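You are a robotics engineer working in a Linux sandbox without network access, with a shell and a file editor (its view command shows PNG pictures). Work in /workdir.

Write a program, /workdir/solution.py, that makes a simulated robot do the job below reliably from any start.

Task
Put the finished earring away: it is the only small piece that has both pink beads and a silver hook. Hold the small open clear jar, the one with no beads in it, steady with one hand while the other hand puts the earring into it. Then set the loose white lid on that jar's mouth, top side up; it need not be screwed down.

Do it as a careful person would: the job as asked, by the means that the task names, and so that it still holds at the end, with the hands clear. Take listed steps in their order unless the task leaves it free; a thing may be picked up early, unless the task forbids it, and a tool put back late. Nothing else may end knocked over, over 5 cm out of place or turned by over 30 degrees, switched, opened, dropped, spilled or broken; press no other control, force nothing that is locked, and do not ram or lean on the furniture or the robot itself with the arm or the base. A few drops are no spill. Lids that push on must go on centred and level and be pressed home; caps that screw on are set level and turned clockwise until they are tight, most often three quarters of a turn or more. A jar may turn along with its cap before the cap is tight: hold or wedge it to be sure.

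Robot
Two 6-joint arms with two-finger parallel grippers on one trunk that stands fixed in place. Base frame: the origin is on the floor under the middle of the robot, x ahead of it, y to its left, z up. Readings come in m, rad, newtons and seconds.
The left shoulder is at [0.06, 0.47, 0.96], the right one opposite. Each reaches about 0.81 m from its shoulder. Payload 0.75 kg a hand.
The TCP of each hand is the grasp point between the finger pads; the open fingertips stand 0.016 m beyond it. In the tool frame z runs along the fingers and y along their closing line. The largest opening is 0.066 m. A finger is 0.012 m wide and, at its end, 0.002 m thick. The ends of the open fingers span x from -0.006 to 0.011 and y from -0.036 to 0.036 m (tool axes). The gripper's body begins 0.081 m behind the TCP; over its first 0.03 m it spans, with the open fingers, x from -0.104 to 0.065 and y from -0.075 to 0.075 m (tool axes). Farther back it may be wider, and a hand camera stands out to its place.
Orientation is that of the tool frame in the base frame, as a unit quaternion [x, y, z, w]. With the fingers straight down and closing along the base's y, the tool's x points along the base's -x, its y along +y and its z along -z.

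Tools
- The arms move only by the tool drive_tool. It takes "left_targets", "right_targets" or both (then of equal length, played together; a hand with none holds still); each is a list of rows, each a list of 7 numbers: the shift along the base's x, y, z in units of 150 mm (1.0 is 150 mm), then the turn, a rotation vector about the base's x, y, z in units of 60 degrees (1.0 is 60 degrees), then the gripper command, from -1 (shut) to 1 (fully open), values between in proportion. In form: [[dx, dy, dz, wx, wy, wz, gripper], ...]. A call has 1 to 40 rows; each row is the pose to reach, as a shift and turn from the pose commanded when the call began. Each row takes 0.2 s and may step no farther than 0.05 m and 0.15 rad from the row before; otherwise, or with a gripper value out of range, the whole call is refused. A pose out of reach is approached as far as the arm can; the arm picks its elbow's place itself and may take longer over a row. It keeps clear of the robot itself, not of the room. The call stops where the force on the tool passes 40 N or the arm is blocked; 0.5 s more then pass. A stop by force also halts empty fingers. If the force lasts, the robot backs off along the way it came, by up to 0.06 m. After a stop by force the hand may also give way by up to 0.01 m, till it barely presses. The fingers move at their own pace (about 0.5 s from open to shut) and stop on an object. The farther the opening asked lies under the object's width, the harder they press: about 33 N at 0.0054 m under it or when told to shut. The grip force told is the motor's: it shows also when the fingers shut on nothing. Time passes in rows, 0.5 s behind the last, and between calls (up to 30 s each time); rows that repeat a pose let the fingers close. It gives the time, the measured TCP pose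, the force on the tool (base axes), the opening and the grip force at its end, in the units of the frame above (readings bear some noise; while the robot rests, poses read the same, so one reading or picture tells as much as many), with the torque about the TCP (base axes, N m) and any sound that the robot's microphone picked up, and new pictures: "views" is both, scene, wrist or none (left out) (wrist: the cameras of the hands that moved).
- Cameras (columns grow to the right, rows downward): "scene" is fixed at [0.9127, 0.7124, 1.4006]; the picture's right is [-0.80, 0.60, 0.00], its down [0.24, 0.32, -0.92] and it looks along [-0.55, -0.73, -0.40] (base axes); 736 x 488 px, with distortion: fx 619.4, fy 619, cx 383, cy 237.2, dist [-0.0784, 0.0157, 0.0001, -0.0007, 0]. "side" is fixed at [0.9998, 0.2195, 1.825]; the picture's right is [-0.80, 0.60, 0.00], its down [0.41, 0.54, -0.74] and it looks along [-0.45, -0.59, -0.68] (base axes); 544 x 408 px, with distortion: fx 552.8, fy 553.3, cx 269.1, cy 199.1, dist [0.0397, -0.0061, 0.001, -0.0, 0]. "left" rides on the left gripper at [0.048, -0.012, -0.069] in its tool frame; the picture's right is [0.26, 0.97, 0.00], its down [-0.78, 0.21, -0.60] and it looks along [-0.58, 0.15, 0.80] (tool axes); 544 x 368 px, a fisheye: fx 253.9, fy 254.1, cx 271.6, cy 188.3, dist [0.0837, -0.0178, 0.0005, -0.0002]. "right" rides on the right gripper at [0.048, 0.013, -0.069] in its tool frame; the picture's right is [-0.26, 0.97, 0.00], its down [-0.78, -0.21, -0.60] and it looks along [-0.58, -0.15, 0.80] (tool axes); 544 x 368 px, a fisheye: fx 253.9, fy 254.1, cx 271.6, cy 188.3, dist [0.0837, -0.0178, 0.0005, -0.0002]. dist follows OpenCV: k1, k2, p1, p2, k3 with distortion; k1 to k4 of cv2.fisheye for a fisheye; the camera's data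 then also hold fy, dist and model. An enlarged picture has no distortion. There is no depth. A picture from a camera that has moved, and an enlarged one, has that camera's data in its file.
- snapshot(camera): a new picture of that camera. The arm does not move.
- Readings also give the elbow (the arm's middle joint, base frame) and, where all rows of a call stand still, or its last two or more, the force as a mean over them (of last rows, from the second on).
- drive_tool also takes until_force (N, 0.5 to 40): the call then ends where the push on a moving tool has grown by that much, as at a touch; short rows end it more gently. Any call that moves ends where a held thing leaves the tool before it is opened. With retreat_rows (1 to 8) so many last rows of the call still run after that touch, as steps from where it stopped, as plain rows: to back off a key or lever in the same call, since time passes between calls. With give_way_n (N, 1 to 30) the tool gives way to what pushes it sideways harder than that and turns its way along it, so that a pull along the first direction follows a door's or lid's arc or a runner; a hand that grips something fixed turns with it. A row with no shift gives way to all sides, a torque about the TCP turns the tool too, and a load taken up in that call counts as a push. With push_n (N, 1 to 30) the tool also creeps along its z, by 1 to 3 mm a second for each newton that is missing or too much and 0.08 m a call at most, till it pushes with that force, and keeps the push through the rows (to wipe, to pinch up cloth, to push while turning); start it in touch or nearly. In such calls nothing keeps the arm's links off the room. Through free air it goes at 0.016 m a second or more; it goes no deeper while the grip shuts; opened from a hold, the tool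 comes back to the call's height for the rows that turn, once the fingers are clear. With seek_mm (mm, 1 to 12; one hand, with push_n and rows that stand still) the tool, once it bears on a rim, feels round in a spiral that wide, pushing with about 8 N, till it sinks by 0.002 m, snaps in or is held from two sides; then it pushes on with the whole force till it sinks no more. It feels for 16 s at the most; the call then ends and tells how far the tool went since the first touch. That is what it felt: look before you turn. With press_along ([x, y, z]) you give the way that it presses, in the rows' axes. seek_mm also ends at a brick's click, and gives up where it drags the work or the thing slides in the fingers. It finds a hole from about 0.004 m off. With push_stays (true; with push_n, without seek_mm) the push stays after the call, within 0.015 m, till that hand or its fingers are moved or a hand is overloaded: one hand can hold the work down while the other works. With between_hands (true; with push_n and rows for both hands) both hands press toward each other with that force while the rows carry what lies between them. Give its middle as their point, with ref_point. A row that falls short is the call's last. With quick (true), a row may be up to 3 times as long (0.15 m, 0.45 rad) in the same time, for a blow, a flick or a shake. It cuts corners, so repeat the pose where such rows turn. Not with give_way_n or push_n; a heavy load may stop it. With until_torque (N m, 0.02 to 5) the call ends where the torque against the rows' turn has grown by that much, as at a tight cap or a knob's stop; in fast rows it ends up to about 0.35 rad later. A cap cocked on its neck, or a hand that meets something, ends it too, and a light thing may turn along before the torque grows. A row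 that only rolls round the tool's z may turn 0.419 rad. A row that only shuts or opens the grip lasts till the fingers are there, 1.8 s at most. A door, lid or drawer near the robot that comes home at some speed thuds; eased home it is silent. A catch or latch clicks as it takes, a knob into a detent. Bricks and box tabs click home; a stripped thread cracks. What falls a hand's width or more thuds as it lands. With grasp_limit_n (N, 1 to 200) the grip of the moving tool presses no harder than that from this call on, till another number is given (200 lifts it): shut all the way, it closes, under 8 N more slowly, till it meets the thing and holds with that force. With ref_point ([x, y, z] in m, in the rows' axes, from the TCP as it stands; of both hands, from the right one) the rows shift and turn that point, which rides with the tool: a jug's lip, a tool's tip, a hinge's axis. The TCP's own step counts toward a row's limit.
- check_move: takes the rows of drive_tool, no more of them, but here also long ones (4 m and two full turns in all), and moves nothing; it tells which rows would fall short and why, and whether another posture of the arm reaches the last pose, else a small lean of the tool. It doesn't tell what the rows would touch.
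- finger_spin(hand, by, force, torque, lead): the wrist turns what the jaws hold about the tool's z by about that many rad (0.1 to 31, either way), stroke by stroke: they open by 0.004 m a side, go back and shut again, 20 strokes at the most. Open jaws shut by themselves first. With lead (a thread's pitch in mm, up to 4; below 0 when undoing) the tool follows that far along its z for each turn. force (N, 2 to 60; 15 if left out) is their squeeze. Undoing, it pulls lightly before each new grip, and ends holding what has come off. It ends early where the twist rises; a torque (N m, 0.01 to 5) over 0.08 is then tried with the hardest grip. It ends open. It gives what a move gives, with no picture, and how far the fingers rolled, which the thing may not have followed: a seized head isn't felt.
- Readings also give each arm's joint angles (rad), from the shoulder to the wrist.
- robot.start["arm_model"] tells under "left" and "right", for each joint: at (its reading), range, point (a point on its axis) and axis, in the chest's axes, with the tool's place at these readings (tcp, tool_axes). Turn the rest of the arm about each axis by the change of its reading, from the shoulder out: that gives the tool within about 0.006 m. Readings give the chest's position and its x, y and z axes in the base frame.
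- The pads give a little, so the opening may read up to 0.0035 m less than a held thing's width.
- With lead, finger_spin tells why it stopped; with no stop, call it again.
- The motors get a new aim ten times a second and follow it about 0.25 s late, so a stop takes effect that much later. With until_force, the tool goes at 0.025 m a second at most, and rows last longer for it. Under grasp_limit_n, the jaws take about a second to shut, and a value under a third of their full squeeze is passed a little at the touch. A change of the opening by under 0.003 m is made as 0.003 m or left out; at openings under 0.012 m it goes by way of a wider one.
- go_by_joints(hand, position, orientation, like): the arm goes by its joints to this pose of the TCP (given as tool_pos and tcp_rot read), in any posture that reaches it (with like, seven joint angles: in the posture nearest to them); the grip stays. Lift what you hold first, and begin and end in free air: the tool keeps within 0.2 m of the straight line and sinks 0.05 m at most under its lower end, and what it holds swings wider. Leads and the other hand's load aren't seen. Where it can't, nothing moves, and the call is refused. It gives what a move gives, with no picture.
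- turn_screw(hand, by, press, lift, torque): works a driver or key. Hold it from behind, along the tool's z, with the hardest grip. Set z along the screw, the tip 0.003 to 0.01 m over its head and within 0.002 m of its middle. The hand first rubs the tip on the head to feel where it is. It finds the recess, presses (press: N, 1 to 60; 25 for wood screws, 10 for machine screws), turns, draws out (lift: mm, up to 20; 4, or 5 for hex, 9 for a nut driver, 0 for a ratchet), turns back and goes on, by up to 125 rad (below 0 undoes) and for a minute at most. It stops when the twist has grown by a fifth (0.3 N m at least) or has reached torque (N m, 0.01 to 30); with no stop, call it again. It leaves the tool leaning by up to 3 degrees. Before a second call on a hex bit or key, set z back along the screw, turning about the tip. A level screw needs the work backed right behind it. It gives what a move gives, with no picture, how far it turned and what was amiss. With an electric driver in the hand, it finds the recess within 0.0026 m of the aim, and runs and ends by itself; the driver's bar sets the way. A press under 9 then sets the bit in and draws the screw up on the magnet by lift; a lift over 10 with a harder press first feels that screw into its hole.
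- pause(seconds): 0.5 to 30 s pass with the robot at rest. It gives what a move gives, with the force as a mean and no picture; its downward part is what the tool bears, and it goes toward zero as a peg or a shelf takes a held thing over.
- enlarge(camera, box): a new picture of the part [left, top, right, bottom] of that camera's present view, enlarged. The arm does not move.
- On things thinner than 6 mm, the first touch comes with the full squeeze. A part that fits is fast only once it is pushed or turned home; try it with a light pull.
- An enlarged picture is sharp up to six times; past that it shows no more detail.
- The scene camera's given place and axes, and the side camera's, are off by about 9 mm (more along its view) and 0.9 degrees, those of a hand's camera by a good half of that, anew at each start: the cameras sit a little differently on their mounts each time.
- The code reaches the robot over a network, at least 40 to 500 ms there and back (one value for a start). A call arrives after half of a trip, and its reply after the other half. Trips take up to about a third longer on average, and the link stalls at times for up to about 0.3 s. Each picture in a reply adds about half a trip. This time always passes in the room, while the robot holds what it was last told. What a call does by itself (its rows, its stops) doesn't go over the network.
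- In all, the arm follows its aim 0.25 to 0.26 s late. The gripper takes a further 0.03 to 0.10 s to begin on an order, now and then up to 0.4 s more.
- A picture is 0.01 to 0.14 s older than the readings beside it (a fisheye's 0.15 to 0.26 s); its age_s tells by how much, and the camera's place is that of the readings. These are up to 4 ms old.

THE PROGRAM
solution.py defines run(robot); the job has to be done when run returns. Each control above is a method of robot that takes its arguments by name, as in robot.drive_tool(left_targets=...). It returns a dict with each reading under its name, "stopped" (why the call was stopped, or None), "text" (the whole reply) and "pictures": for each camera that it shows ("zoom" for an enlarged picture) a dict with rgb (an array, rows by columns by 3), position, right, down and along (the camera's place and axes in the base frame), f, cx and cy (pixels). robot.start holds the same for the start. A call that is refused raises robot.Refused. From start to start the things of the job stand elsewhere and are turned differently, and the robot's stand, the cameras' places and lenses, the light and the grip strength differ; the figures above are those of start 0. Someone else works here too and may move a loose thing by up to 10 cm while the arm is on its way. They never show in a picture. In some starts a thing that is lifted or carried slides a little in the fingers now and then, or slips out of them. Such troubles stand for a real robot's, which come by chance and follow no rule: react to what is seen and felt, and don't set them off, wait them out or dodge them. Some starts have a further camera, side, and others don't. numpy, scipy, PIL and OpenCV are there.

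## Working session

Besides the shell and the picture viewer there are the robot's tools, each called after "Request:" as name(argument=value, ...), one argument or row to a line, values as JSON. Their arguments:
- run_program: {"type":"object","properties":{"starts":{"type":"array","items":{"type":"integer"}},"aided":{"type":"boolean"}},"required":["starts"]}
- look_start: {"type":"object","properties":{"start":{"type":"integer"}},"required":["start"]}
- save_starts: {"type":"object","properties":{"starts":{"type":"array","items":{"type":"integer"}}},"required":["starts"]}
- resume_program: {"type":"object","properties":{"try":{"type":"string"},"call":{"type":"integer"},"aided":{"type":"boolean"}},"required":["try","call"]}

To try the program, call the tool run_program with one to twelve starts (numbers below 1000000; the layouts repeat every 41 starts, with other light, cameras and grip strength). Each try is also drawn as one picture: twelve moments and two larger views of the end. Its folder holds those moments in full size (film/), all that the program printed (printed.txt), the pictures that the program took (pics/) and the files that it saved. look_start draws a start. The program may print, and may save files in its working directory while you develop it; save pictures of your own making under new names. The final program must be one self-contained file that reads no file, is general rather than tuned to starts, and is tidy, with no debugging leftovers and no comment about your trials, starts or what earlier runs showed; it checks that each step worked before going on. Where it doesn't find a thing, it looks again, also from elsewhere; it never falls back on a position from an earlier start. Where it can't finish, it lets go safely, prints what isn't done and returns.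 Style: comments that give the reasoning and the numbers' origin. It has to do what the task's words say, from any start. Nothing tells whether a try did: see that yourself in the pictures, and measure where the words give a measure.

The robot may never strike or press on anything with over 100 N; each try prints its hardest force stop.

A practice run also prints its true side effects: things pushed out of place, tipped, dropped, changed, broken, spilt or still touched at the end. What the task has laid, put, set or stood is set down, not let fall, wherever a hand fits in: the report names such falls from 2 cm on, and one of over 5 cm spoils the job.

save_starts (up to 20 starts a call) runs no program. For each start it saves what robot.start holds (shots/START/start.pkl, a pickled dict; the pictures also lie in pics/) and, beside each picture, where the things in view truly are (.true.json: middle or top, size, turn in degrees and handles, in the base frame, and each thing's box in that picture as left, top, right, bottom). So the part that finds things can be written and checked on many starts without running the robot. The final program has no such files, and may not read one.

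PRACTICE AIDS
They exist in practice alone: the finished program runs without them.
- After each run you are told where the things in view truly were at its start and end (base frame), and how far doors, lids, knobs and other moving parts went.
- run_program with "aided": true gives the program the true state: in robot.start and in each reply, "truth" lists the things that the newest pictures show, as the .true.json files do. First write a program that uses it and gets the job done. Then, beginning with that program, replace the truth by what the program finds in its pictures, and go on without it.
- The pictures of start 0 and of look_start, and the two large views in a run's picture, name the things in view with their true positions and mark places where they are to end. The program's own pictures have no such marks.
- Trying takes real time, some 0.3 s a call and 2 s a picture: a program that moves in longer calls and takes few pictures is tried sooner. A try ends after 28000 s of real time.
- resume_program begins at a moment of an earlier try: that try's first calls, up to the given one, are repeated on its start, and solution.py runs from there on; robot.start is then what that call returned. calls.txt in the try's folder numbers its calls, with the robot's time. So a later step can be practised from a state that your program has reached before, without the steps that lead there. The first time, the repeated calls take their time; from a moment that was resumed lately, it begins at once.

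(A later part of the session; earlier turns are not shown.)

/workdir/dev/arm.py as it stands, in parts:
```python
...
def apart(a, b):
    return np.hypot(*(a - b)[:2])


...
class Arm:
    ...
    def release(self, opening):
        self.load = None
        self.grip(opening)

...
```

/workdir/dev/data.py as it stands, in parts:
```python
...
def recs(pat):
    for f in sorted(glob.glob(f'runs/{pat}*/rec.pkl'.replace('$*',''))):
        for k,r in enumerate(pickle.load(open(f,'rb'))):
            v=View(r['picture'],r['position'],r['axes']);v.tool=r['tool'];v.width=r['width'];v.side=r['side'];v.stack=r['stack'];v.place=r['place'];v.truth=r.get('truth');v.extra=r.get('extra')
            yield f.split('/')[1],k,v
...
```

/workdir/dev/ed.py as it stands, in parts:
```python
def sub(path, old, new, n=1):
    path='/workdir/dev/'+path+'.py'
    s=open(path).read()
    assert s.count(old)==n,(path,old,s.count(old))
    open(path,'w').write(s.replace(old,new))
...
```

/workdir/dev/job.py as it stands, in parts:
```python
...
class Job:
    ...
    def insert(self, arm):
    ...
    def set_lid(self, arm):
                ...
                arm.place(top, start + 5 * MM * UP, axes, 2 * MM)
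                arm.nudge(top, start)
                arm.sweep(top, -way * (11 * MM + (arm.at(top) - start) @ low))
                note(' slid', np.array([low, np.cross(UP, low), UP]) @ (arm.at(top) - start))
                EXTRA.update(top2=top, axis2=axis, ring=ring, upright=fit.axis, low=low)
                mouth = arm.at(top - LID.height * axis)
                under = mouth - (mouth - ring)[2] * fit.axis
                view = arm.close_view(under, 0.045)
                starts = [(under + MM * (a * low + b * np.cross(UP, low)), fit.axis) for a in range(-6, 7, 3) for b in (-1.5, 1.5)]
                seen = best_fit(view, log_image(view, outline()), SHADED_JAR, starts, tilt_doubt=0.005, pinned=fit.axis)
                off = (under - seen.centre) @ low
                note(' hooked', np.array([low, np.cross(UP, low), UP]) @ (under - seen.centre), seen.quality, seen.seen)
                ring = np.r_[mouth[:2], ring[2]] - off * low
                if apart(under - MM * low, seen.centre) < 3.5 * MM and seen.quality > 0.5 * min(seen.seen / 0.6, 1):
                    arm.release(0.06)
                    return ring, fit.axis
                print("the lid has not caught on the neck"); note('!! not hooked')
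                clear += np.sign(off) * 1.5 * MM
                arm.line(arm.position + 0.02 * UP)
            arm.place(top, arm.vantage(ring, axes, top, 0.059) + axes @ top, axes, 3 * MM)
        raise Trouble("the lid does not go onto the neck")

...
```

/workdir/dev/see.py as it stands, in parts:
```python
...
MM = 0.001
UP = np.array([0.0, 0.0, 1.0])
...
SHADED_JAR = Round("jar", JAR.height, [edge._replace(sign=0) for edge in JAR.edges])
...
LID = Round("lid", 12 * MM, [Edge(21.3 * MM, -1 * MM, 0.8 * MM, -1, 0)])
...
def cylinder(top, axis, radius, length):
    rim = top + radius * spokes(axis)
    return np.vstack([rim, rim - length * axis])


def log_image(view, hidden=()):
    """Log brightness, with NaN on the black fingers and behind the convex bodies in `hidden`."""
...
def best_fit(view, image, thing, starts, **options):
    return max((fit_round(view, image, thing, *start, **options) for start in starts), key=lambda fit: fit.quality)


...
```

View /workdir/v/a.png

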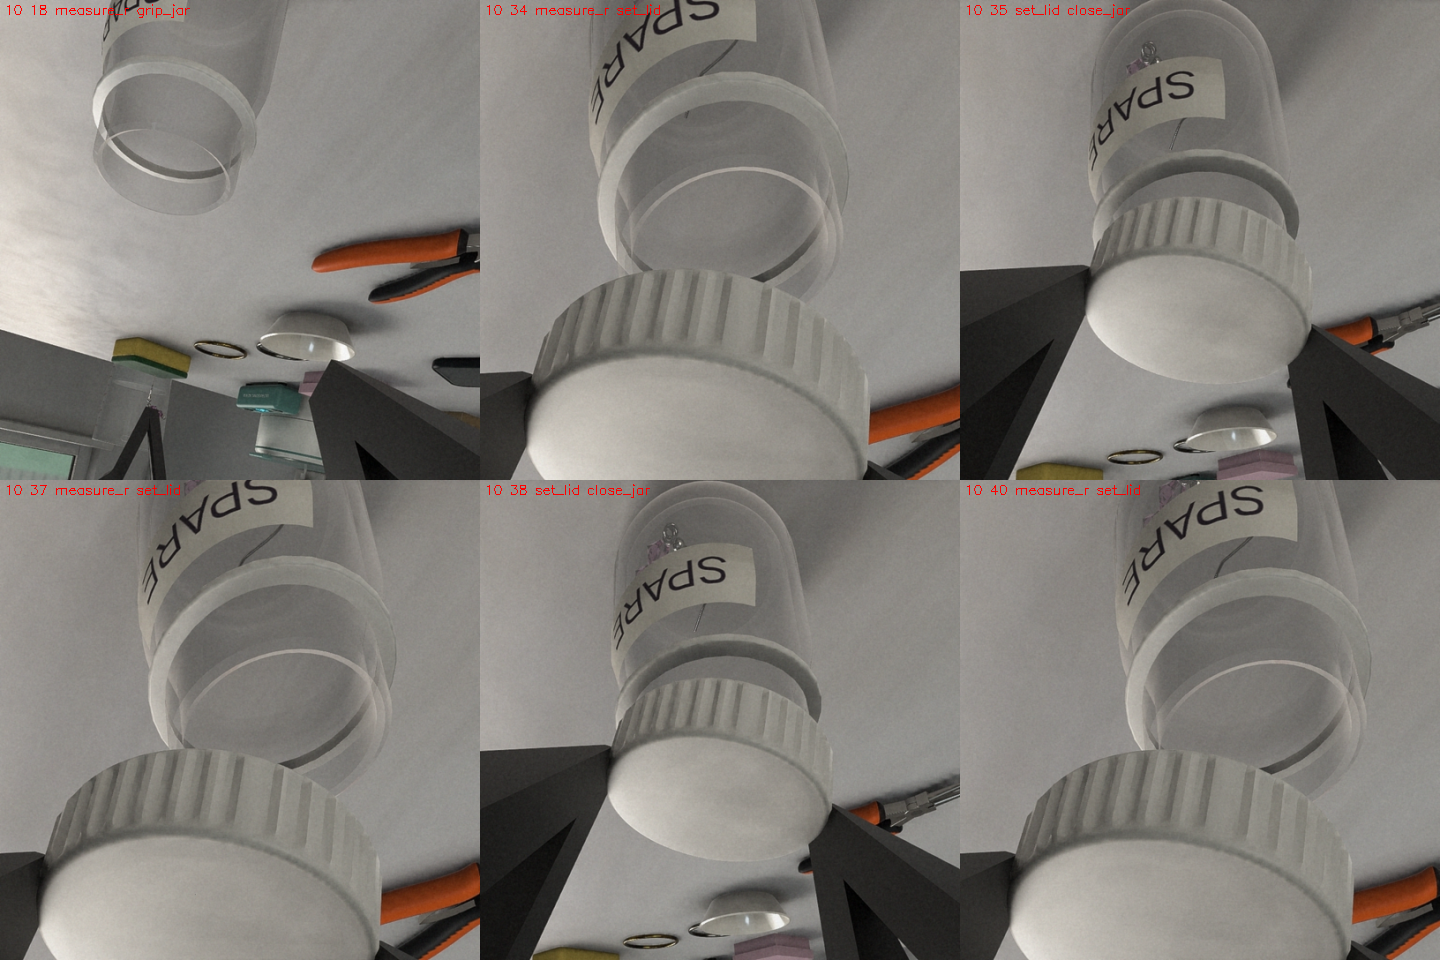

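```bash
cd /workdir && grep -l "left the tool" runs/*/printed.txt; grep -h "!!" runs/03[3-9]*/notes.txt runs/040*/notes.txt | cut -c1-120 | sort | uniq -c | sort -rn; for f in $(grep -l "left the tool" runs/*/printed.txt); do d=$(dirname $f); echo $d; grep -B2 -A1 STOP $d/drive.txt 2>/dev/null| cut -c1-170 | head -8; done; cat runs/040_start10/calls.txt | sed -n 1,8p
```

```text
runs/033_start27/printed.txt
runs/033_start30/printed.txt
runs/037_start10/printed.txt
runs/037_start7/printed.txt
runs/040_start10/printed.txt
      8 !! the jar is not where it was
      6 !! the lid was not found
      6 !! the earring was not found
      6 !! no pose in reach
      3 !! the lid is not where it was
      3 !! the jar is not in the fingers
      3 !! not hooked
      2 !! the right hand was stopped: stopped in row 3 (right hand): the force on the tool passed its limit at 40 N (the readin
      2 !! lost lid
      1 !! the right hand was stopped: stopped in row 5 (right hand): the held thing left the tool; the commanded pose is now th
      1 !! the right hand was stopped: stopped in row 4 (right hand): the held thing left the tool; the commanded pose is now th
      1 !! the right hand was stopped: stopped in row 2 (right hand): the held thing left the tool; the commanded pose is now th
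      1 !! the lid sits askew
      1 !! the lid is not seated
      1 !! the lid does not go onto the neck
      1 !! the left hand was stopped: stopped in row 6 (left hand): the held thing left the tool; the commanded pose is now the 
      1 !! the left hand was stopped: stopped in row 25 (left hand): the held thing left the tool; the commanded pose is now the
      1 !! the left hand cannot reach [-1.01378792  0.09391522  0.          0.316668    1.1759191   0.0808397 ]
      1 !! the left hand cannot reach [-0.99239161  0.17723233  0.0749229   0.29373466  1.14330369  0.0898461 ]
      1 !! the left hand cannot reach [-0.99176173  0.13958749  0.          0.28849833  1.17683651  0.0990034 ]
      1 !! the left hand cannot reach [-0.99055398  0.19528774  0.13062399  0.29728512  1.08272026  0.07751325]
      1 !! the left hand cannot reach [-0.91127409 -0.08176204  0.         -0.58489616  0.65928562  0.73657359]
      1 !! lost jar
runs/033_start27
runs/033_start30
runs/037_start10
runs/037_start7
runs/040_start10
259.4 l line/set_lid/close_jar [432.6 -53.1 855.5] aim [ 3 -3  9] q [-1.01  0.57  0.91  0.29  0.7  -0.07] F [7.6, -12.9, 1.1] [0.4, 0.0, -0.3] w 0.044 
261.4 l line/place/set_lid/close_jar [412.4 -52.1 874.4] aim [ 2 -4  8] q [-1.04  0.63  0.97  0.29  0.73 -0.08] F [1.0, -1.9, -2.5] [0.1, -0.2, -0.5] w 0.044 
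266.1 l line/place/set_lid/close_jar [429.  -53.8 838.5] aim [ 2 -5  8] q [-1.02  0.54  0.92  0.3   0.68 -0.06] F [-0.6, 2.9, 0.3] [0.3, -0.2, -0.2] w 0.0258 STOP
269.4 l rest/retreat/retreat [429.5 -54.  839.5] aim [ 2 -5  7] q [-1.02  0.55  0.92  0.31  0.68 -0.07] F [6.8, -10.6, 3.2] [0.5, 0.0, 0.1] w 0.0188 
1 6.2 s drive_tool
2 9.7 s drive_tool
3 10.0 s snapshot
4 11.5 s enlarge
5 17.1 s drive_tool
6 21.9 s drive_tool
7 22.1 s snapshot
8 24.0 s enlarge
```

```bash
cd /workdir && cat > dev/t30.py <<'E'
from data import *
from arm import *
import sys
for pat in ('035','036','037','04'):
  for run,k,v in recs(pat):
    if v.stack[:2]!=['close_view','set_lid'] or not v.extra or 'low' not in v.extra: continue
    e=v.extra;p,A=v.tool;top,axis,ring,up,low=e['top2'],e['axis2'],e['ring'],e['upright'],e['low']
    at=lambda x:p+A@x
    mouth=at(top-LID.height*axis);under=mouth-(mouth-ring)[2]*up
    img=log_image(v,[cylinder(at(top+MM*axis),A@axis,23.5*MM,14*MM)])
    B=np.array([low,np.cross(UP,low),UP])
    d=v.truth['jar lid']-v.truth['spare bead jar']
    out=[]
    for h in (-4,-2,0,2,4,6):
        starts=[(under+MM*(a*low+b*np.cross(UP,low)+h*up),up) for a in range(-6,7,3) for b in (-1.5,1.5)]
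        s=best_fit(v,img,SHADED_JAR,starts,tilt_doubt=0.005,pinned=up)
        out.append(f'{np.round(B@(under-s.centre)*1000,1)} {s.quality/min(s.seen/0.6,1):.2f}')
    print(run,k,'true',np.round(B@d*1000,1),'\n   ',' | '.join(out))
E
time python dev/t30.py
```

```text
035_start22 14 true [ 1.4  0.1 35. ] 
    [-0.7  3.7  4. ] 0.64 | [ 0.1 -0.   0.9] 0.82 | [ 0.  -0.5  0.5] 0.81 | [ 0.  -0.5  0.5] 0.81 | [-2.4 -1.8 -3.8] 0.46 | [-5.4 -4.1 -6.1] 0.45
035_start37 12 true [ 0.8 -0.6 36. ] 
    [ 1.5 -1.5  4. ] 0.45 | [ 0.  -0.3  0.6] 0.76 | [-0.1  0.1  0.3] 0.74 | [-0.1  0.2  0.2] 0.74 | [-1.8  3.7 -3.9] 0.51 | [-4.   1.4 -4.1] 0.44
035_start9 12 true [ 1.4  0.  38. ] 
    [-0.2  1.3  3.9] 0.78 | [-0.4  0.3  1.9] 0.88 | [-0.5 -0.2  1. ] 0.87 | [-0.5 -0.2  1. ] 0.87 | [-0.9 -2.9 -3.7] 0.59 | [-1.  -4.1 -5.8] 0.57
036_start0 43 true [ 1.9  0.7 38. ] 
    [-0.2 -0.7  3.5] 0.72 | [-0.4  0.1  1.9] 0.93 | [-0.5  0.7  0.5] 0.91 | [-0.5  0.7  0.5] 0.91 | [-1.1  3.1 -3.8] 0.57 | [-5.8  2.2 -6.1] 0.40
036_start4 26 true [ 1.8 -0.9 35. ] 
    [-1.   0.1  4. ] 0.49 | [-1.4  1.7  2. ] 0.43 | [-0.1 -0.9 -0. ] 0.66 | [-1.1  0.6 -1.9] 0.68 | [-2.1  2.2 -3.8] 0.59 | [-2.8 -0.  -6. ] 0.62
037_start1 27 true [ 0.9  1.8 34. ] 
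    [ 1.2 -1.5  4. ] 0.49 | [ 1.  -1.6  0.9] 0.81 | [ 0.4 -0.8  0.1] 0.76 | [ 0.2 -0.4 -0.3] 0.69 | [-1.   1.1 -1.9] 0.67 | [-3.8  0.9 -5.9] 0.49
037_start1 33 true [ 18.5 -26.4 104. ] 
    [ 0.1 -1.3  4.1] 0.38 | [ 0.6 -2.5  2. ] 0.39 | [-0.1 -1.4 -0.3] 0.40 | [ 3.3  3.1 -1.9] 0.36 | [-1.8  2.4 -3.3] 0.38 | [-3.2 -0.9 -5.6] 0.39
037_start1 34 true [ -5.5 -14.   68. ] 
    [3.  0.8 4. ] 0.41 | [ 2.1 -0.1  1.9] 0.39 | [6.8 0.9 0.1] 0.44 | [-3.3  0.8 -2.1] 0.44 | [ 6.6  0.1 -3.8] 0.43 | [ 4.2  0.8 -5.9] 0.45
037_start1 35 true [ 0.8  0.6 37. ] 
    [0.1 0.7 2.7] 0.73 | [-0.2  0.3  1.9] 0.75 | [-0.7 -0.5  0.5] 0.78 | [-1.2 -1.1 -0.5] 0.84 | [-2.3 -2.6 -2.9] 0.71 | [-3.9 -4.7 -5.9] 0.62
037_start11 28 true [ 0.5 -1.3 37. ] 
    [-1.5  1.4  4. ] 0.52 | [ 0.4 -1.2  2.6] 0.71 | [-0.7 -0.1  0.8] 0.63 | [-0.7 -0.1  0.8] 0.69 | [-3.   3.  -3.7] 0.63 | [-4.5  4.5 -5.9] 0.64
037_start12 26 true [ 1.4  0.4 37. ] 
    [-1.3  3.3  3.8] 0.55 | [-0.   0.1  2.4] 0.78 | [-0.7  0.8  1.2] 0.84 | [-2.   2.2 -2.1] 0.65 | [-2.6  3.2 -4.1] 0.70 | [-3.3  4.1 -6. ] 0.63
037_start3 26 true [ 0.8  0.6 37. ] 
    [-2.3 -0.7  4.6] 0.55 | [-0.6  0.6  2. ] 0.73 | [-0.6  0.4  1.9] 0.78 | [-0.6  0.4  1.8] 0.78 | [-2.4 -0.1 -3.6] 0.51 | [-4.8 -3.2 -6. ] 0.45
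037_start6 28 true [ 2.2  0.5 36. ] 
    [0.5 1.5 2.3] 0.71 | [0.1 0.6 1.4] 0.78 | [-0.3 -0.1  0.5] 0.79 | [-0.3 -0.1  0.5] 0.80 | [-0.5 -1.2 -2.1] 0.58 | [-0.1 -1.7 -5.9] 0.51
037_start8 26 true [ 1.4  0.3 35. ] 
    [0.2 2.7 3.4] 0.74 | [-0.1  1.5  1.6] 0.85 | [-0.4  0.4  0.2] 0.91 | [-0.4  0.3 -0. ] 0.90 | [-0.6 -0.1 -0.6] 0.88 | [-1.5 -3.9 -5.7] 0.67
037_start9 26 true [ 0.7  0.7 33. ] 
    [-0.6 -0.7  4. ] 0.62 | [-0.5 -2.   1.9] 0.65 | [-0.6 -3.1 -0.1] 0.60 | [-0.8  0.5 -1. ] 0.79 | [-0.6 -0.3 -3.8] 0.88 | [-3.1 -3.8 -6.3] 0.48
037_start9 27 true [16.2  6.5 64. ] 
    [-0.7 -1.1  4.1] 0.40 | [-0.8  3.3  2. ] 0.43 | [ 5.5  0.3 -0.1] 0.39 | [ 5.5  0.9 -1.9] 0.42 | [-2.3 -0.6 -4.1] 0.41 | [ 9.3  2.5 -5.7] 0.38
037_start9 28 true [17.6 12.1 71. ] 
    [-1.2 -1.9  4.1] 0.40 | [-6.1 -1.2  2.1] 0.39 | [ 7.9  3.4 -0. ] 0.39 | [ 9.4  3.1 -1.9] 0.43 | [-6.2  1.5 -4.1] 0.41 | [-1.5  1.3 -6.1] 0.41
037_start9 29 true [ 1.4 -1.4 33. ] 
    [ 0.1 -0.3  3.7] 0.70 | [-0.2 -1.3  1.8] 0.78 | [-0.5 -2.2  0.1] 0.85 | [-0.6 -2.6 -0.5] 0.81 | [-0.6 -2.5 -0.5] 0.82 | [ 1.1 -2.6 -6. ] 0.49
040_start10 35 true [ 0.9 -0.5 34. ] 
    [-2.7 -2.9  4.1] 0.53 | [0.1 1.1 2.1] 0.56 | [-4.1 -0.4  0.2] 0.48 | [-0.4 -0.3 -1.5] 0.61 | [-1.1  1.  -3.3] 0.62 | [ 5.7  1.4 -6. ] 0.44
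040_start10 38 true [ 0.9 -0.5 33. ] 
    [-6.2  0.1  4.1] 0.47 | [-0.3  0.8  1.9] 0.50 | [-6.8 -0.3  0.1] 0.43 | [-0.2 -0.4 -1.9] 0.69 | [-0.9  0.9 -3.8] 0.73 | [ 6.9  1.  -6. ] 0.49
040_start5 32 true [ 1.4  0.2 38. ] 
    [ 0.5 -1.4  4. ] 0.70 | [-0.2 -0.5  2.1] 0.77 | [-0.6  0.2  0.7] 0.76 | [-0.4 -0.1  1.1] 0.83 | [-2.   2.5 -3.9] 0.57 | [-2.5  3.5 -5.7] 0.56
040_start7 28 true [ 0.9 -0.4 35. ] 
    [-2.6 -3.5  4. ] 0.51 | [0.6 1.  2.1] 0.52 | [-0.2 -0.5 -0.1] 0.61 | [-0.3 -0.3 -0.5] 0.66 | [-0.9  0.4 -2.8] 0.52 | [-4.3  0.7 -6. ] 0.55
real	1m0.270s
user	0m59.734s
sys	0m0.548s
```

```bash
cd /workdir && for d in 033_start27 033_start30 037_start10 037_start7; do echo == $d; grep -B7 -A3 "left the tool" runs/$d/notes.txt | grep -v observe | cut -c1-170; done; grep -i -o '"[a-z_ ]*slid[^"]*"' -r runs/040_start10/*.txt | head; ls runs/040_start10; grep -h "in hand" runs/03[4-7]*/notes.txt runs/040*/notes.txt | cut -c1-60 | awk '{print}' | head -80
```

```text
== 033_start27
lid plan ('right', 25, 240, (1, 230), 0.27, 0.06)
 measure right lid [429.8  65.1 773.3] [ 50.5   7.1 998.7] 0.933 0.588 [0.94, 0.79, 0.82]
 measure right lid [430.2  64.6 772.8] [ 48.6   4.4 998.8] 0.922 0.644 [0.89, 0.92, 0.71]
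 lid width 0.044 [ 9.3 -0.   8.8] [-453.8   -0.  -891.1]
 in hand [ 8.6  0.1 11.2] [-449.5   -0.  -893.3] [0.68, 0.45, 0.43, 0.68, 0.69]
 measure right jar [ 481.6 -124.4  806.6] [ 50.6   7.7 998.7] 0.93 0.434 [0.92, 0.91, 0.93]
 ring [ 485.5 -123.8  806.6] twist [ 1.6  1.1 -0. ]
!! the right hand was stopped: stopped in row 5 (right hand): the held thing left the tool; the commanded pose is now the measured one
== 033_start30
 measure earring [ 441.8 -172.2  763. ] 0.956 0.009 4.304 -1
 measure earring [ 439.4 -168.7  763. ] 0.958 0.016 4.324 -1
 measure earring [ 438.5 -166.7  763. ] 0.968 0.018 4.318 -1
 measure earring [ 438.1 -165.8  763.9] 0.97 0.054 4.298 -1
 floor [ 438.8 -168.3  760.9] [-2.  -1.6  3. ]
 measure earring [ 438.3 -166.   763.6] 0.977 0.05 4.317 -1
 floor [ 438.  -166.1  760.6] [-0.2  0.2  3. ]
!! the right hand was stopped: stopped in row 2 (right hand): the held thing left the tool; the commanded pose is now the measured one
== 037_start10
 measure right jar [ 474.9 -190.5  808.2] [ 58.6  40.9 997.4] 0.744 0.375 [0.75, 0.74, 0.74]
hold plan ('left', -80, 55, inf)
hold plan ('right', -30, 40, 0.25)
 measure right jar [ 476.2 -170.9  804.1] [ 11.9  -5.  999.9] 0.677 0.274 [0.67, 0.68, 0.42]
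 measure right jar [ 476.  -170.6  805.2] [ 27.5  -0.6 999.6] 0.755 0.303 [0.71, 0.68, 0.62]
 take jar 0.041
!! the right hand was stopped: stopped in row 4 (right hand): the held thing left the tool; the commanded pose is now the measured one
!! lost jar
== 037_start7
!! the left hand was stopped: stopped in row 25 (left hand): the held thing left the tool; the commanded pose is now the measured one
!! lost lid
calls.txt
drive.txt
film
film.png
notes.txt
pics
printed.txt
rec.pkl
solution.py
 in hand [1.5 0.2 9.5] [-560.9   18.6 -827.7] [0.92, 0.61, 0
 in hand [1.6 0.4 9.9] [-552.3   20.1 -833.4] [0.76, 0.59, 0
 in hand [ 1.4  0.3 10.1] [-552.9   14.2 -833.1] [0.8, 0.62,
 in hand [ 0.9  0.2 10.9] [-626.    21.7 -779.5] [0.85, 0.85
 in hand [ 0.8  0.2 11.6] [-616.2   23.9 -787.2] [0.8, 0.58,
 in hand [ 0.8  0.2 11.4] [-617.6   22.4 -786.1] [0.77, 0.64
 in hand [ 0.6  0.1 11.5] [-616.5   17.  -787.1] [0.82, 0.67
 in hand [1.3 0.2 8. ] [-430.8   16.1 -902.3] [0.76, 0.5, 0.
 in hand [1.3 0.1 8.5] [-408.6   -0.6 -912.7] [0.83, 0.63, 0
 in hand [1.3 0.  8.4] [-409.    -5.1 -912.5] [0.69, 0.53, 0
 in hand [2.3 0.2 8.8] [-339.     6.7 -940.7] [0.88, 0.87, 0
 in hand [2.4 0.  9. ] [-330.     2.9 -944. ] [0.76, 0.43, 0
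 in hand [ 2.3 -0.   9.3] [-326.5   -0.5 -945.2] [0.87, 0.62
 in hand [4.1 0.1 9.4] [-287.1  -16.  -957.8] [0.68, 0.68, 0
 in hand [ 3.9  0.2 10.4] [-256.7  -14.8 -966.4] [0.66, 0.49
 in hand [ 3.8  0.4 10.8] [-256.2  -16.6 -966.5] [0.75, 0.49
 in hand [-0.4  0.3 13.9] [-624.8  -10.6 -780.7] [0.76, 0.57
 in hand [-0.1  0.6 13.6] [-629.9  -15.9 -776.5] [0.81, 0.84
 in hand [ 2.2  0.1 10.7] [-680.2   12.5 -732.9] [0.79, 0.77
 in hand [ 2.1  0.1 10.9] [-678.6   10.6 -734.5] [0.82, 0.59
 in hand [ 4.5  0.3 11. ] [-396.1  -20.2 -918. ] [0.75, 0.75
 in hand [ 4.5  0.5 11.4] [-400.3  -21.6 -916.1] [0.7, 0.43,
 in hand [2.5 0.  9.7] [-335.9   20.4 -941.7] [0.8, 0.62, 0.
 in hand [2.5 0.  9.7] [-337.1   20.8 -941.3] [0.83, 0.52, 0
 in hand [ 1.9 -0.  10. ] [-416.9  -45.4 -907.8] [0.93, 0.93
 in hand [ 1.8 -0.  10.1] [-417.4  -43.  -907.7] [0.92, 0.88
 in hand [ 4.3 -0.2  7.1] [-529.1  -10.6 -848.5] [0.53, 0.51
 in hand [ 3.2 -0.  14.6] [-611.4    9.1 -791.3] [0.53, 0.58
 in hand [ 4.5  0.3 10.7] [-584.5   19.9 -811.1] [0.55, 0.43
 in hand [-0.2  0.3  8.3] [-381.9   11.5 -924.1] [0.71, 0.53
 in hand [-0.9 -0.  12. ] [-427.     8.  -904.2] [0.6, 0.58,
 in hand [3.9 0.3 9.9] [-342.4    1.5 -939.5] [0.69, 0.47, 0
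 in hand [3.9 0.2 9.9] [-342.5    1.9 -939.5] [0.66, 0.45, 0
 in hand [ 2.3  0.3 10.2] [-325.   -13.5 -945.6] [0.77, 0.53
 in hand [ 2.2  0.3 10.8] [-328.   -22.8 -944.4] [0.78, 0.52
 in hand [ 1.   0.  10.4] [-500.9    3.2 -865.5] [0.86, 0.88
 in hand [ 1.   0.  10.2] [-503.3    2.9 -864.1] [0.85, 0.61
 in hand [ 0.7  0.2 10.9] [-415.8  -46.1 -908.3] [0.79, 0.55
 in hand [ 0.7  0.2 10.7] [-416.8  -41.5 -908. ] [0.87, 0.58
 in hand [1.5 0.2 9.4] [-353.9    1.4 -935.3] [0.78, 0.58, 0
 in hand [ 2.9  0.1 13.1] [-464.8   10.2 -885.4] [0.62, 0.91
 in hand [ 3.7  0.4 11.5] [-468.6   25.4 -883. ] [0.75, 0.51
 in hand [ 3.   0.1 12.9] [-468.1   15.1 -883.6] [0.79, 0.45
 in hand [ 3.   0.1 12.9] [-469.6   13.9 -882.8] [0.69, 0.44
 in hand [ 3.   0.1 12.9] [-469.2   12.4 -883. ] [0.64, 0.73
 in hand [ 3.   0.1 12.9] [-468.7   12.3 -883.3] [0.84, 0.79
 in hand [ 3.   0.2 13. ] [-466.3   12.7 -884.5] [0.6, 0.38,
 in hand [ 3.   0.2 13.2] [-465.4   10.9 -885. ] [0.86, 0.7,
 in hand [ 2.5  0.4 10.1] [-429.9   -1.5 -902.9] [0.84, 0.69
 in hand [ 2.5  0.3 10.3] [-429.1   -1.4 -903.3] [0.85, 0.57
 in hand [ 4.7  0.4 12.3] [-411.2  -34.4 -910.9] [0.69, 0.75
 in hand [ 4.7  0.3 11.9] [-410.2  -27.9 -911.6] [0.77, 0.51
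 in hand [ 6.6  0.3 16.6] [-464.8  -10.8 -885.4] [0.5, 0.8, 
 in hand [ 6.7  0.3 16.3] [-467.1   -4.8 -884.2] [0.76, 0.47
 in hand [ 1.6 -0.  12.7] [-509.9  -20.  -860. ] [0.89, 0.89
 in hand [ 1.6 -0.  12.8] [-506.1  -20.  -862.2] [0.93, 0.63
 in hand [ 1.6  0.  12.8] [-503.1  -19.4 -864. ] [0.91, 0.66
 in hand [ 1.5  0.  12.9] [-522.2  -17.8 -852.6] [0.94, 0.6,
 in hand [2.5 0.3 9.7] [-307.8   -3.2 -951.4] [0.69, 0.69, 0
 in hand [2.5 0.3 9.9] [-312.6    2.3 -949.9] [0.85, 0.53, 0
 in hand [-0.3  0.2 12.8] [-480.3   20.2 -876.8] [0.94, 0.62
 in hand [-0.3  0.2 12.7] [-482.5   20.1 -875.7] [0.87, 0.63
```

```bash
cd /workdir && cat dev/ed.py && python - <<'E'
import sys; sys.path.insert(0,'dev')
from ed import *
sub('job',"""starts = [(under + MM * (a * low + b * np.cross(UP, low)), fit.axis) for a in range(-6, 7, 3) for b in (-1.5, 1.5)]""",
"""starts = [(under + MM * (a * low + b * np.cross(UP, low) + c * fit.axis), fit.axis) for a, b, c in product(range(-6, 7, 3), (-1.5, 1.5), (-2, 1, 4))]""")
sub('job',"""                ring = np.r_[mouth[:2], ring[2]] - off * low
                if apart(under - MM * low, seen.centre) < 3.5 * MM and seen.quality > 0.5 * min(seen.seen / 0.6, 1):
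                    arm.release(0.06)
                    return ring, fit.axis
""","""                ring = np.r_[mouth[:2], ring[2]]
                if apart(under, seen.centre) < 3.5 * MM or seen.quality < 0.55 * min(seen.seen / 0.6, 1):
                    arm.release(0.06)
                    return ring, fit.axis
                ring = ring - off * low
""")
E
grep -n "def check_lid" -A14 dev/job.py | head -5
```

```text
def sub(path, old, new, n=1):
    path='/workdir/dev/'+path+'.py'
    s=open(path).read()
    assert s.count(old)==n,(path,old,s.count(old))
    open(path,'w').write(s.replace(old,new))
def func(path, name, new):
    """replace a method or function by name"""
    import re
    path='/workdir/dev/'+path+'.py'
    s=open(path).read()
    m=re.search(r'^( *)def '+name+r'\(',s,re.M);assert m,name
    ind=m.group(1)
    e=re.search(r'^(?: {0,%d}\S)'%len(ind),s[m.end():].split('\n',1)[1],re.M)
    end=len(s) if not e else s.index('\n',m.end())+1+e.start()
    tail='\n' if ind else '\n\n'
    open(path,'w').write(s[:m.start()]+(new.strip('\n')+'\n'+tail if new else '')+s[end:])
566:    def check_lid(self, arm, ring, upright):
567-        self.place["jar"], self.place["lid"] = ring, ring + SEAT * UP
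568-        arm.line(arm.position + 0.04 * UP)
569-        seat = self.place["lid"] + 0.04 * (UP - upright)
570-        view = arm.close_view(seat, 0.045)
```

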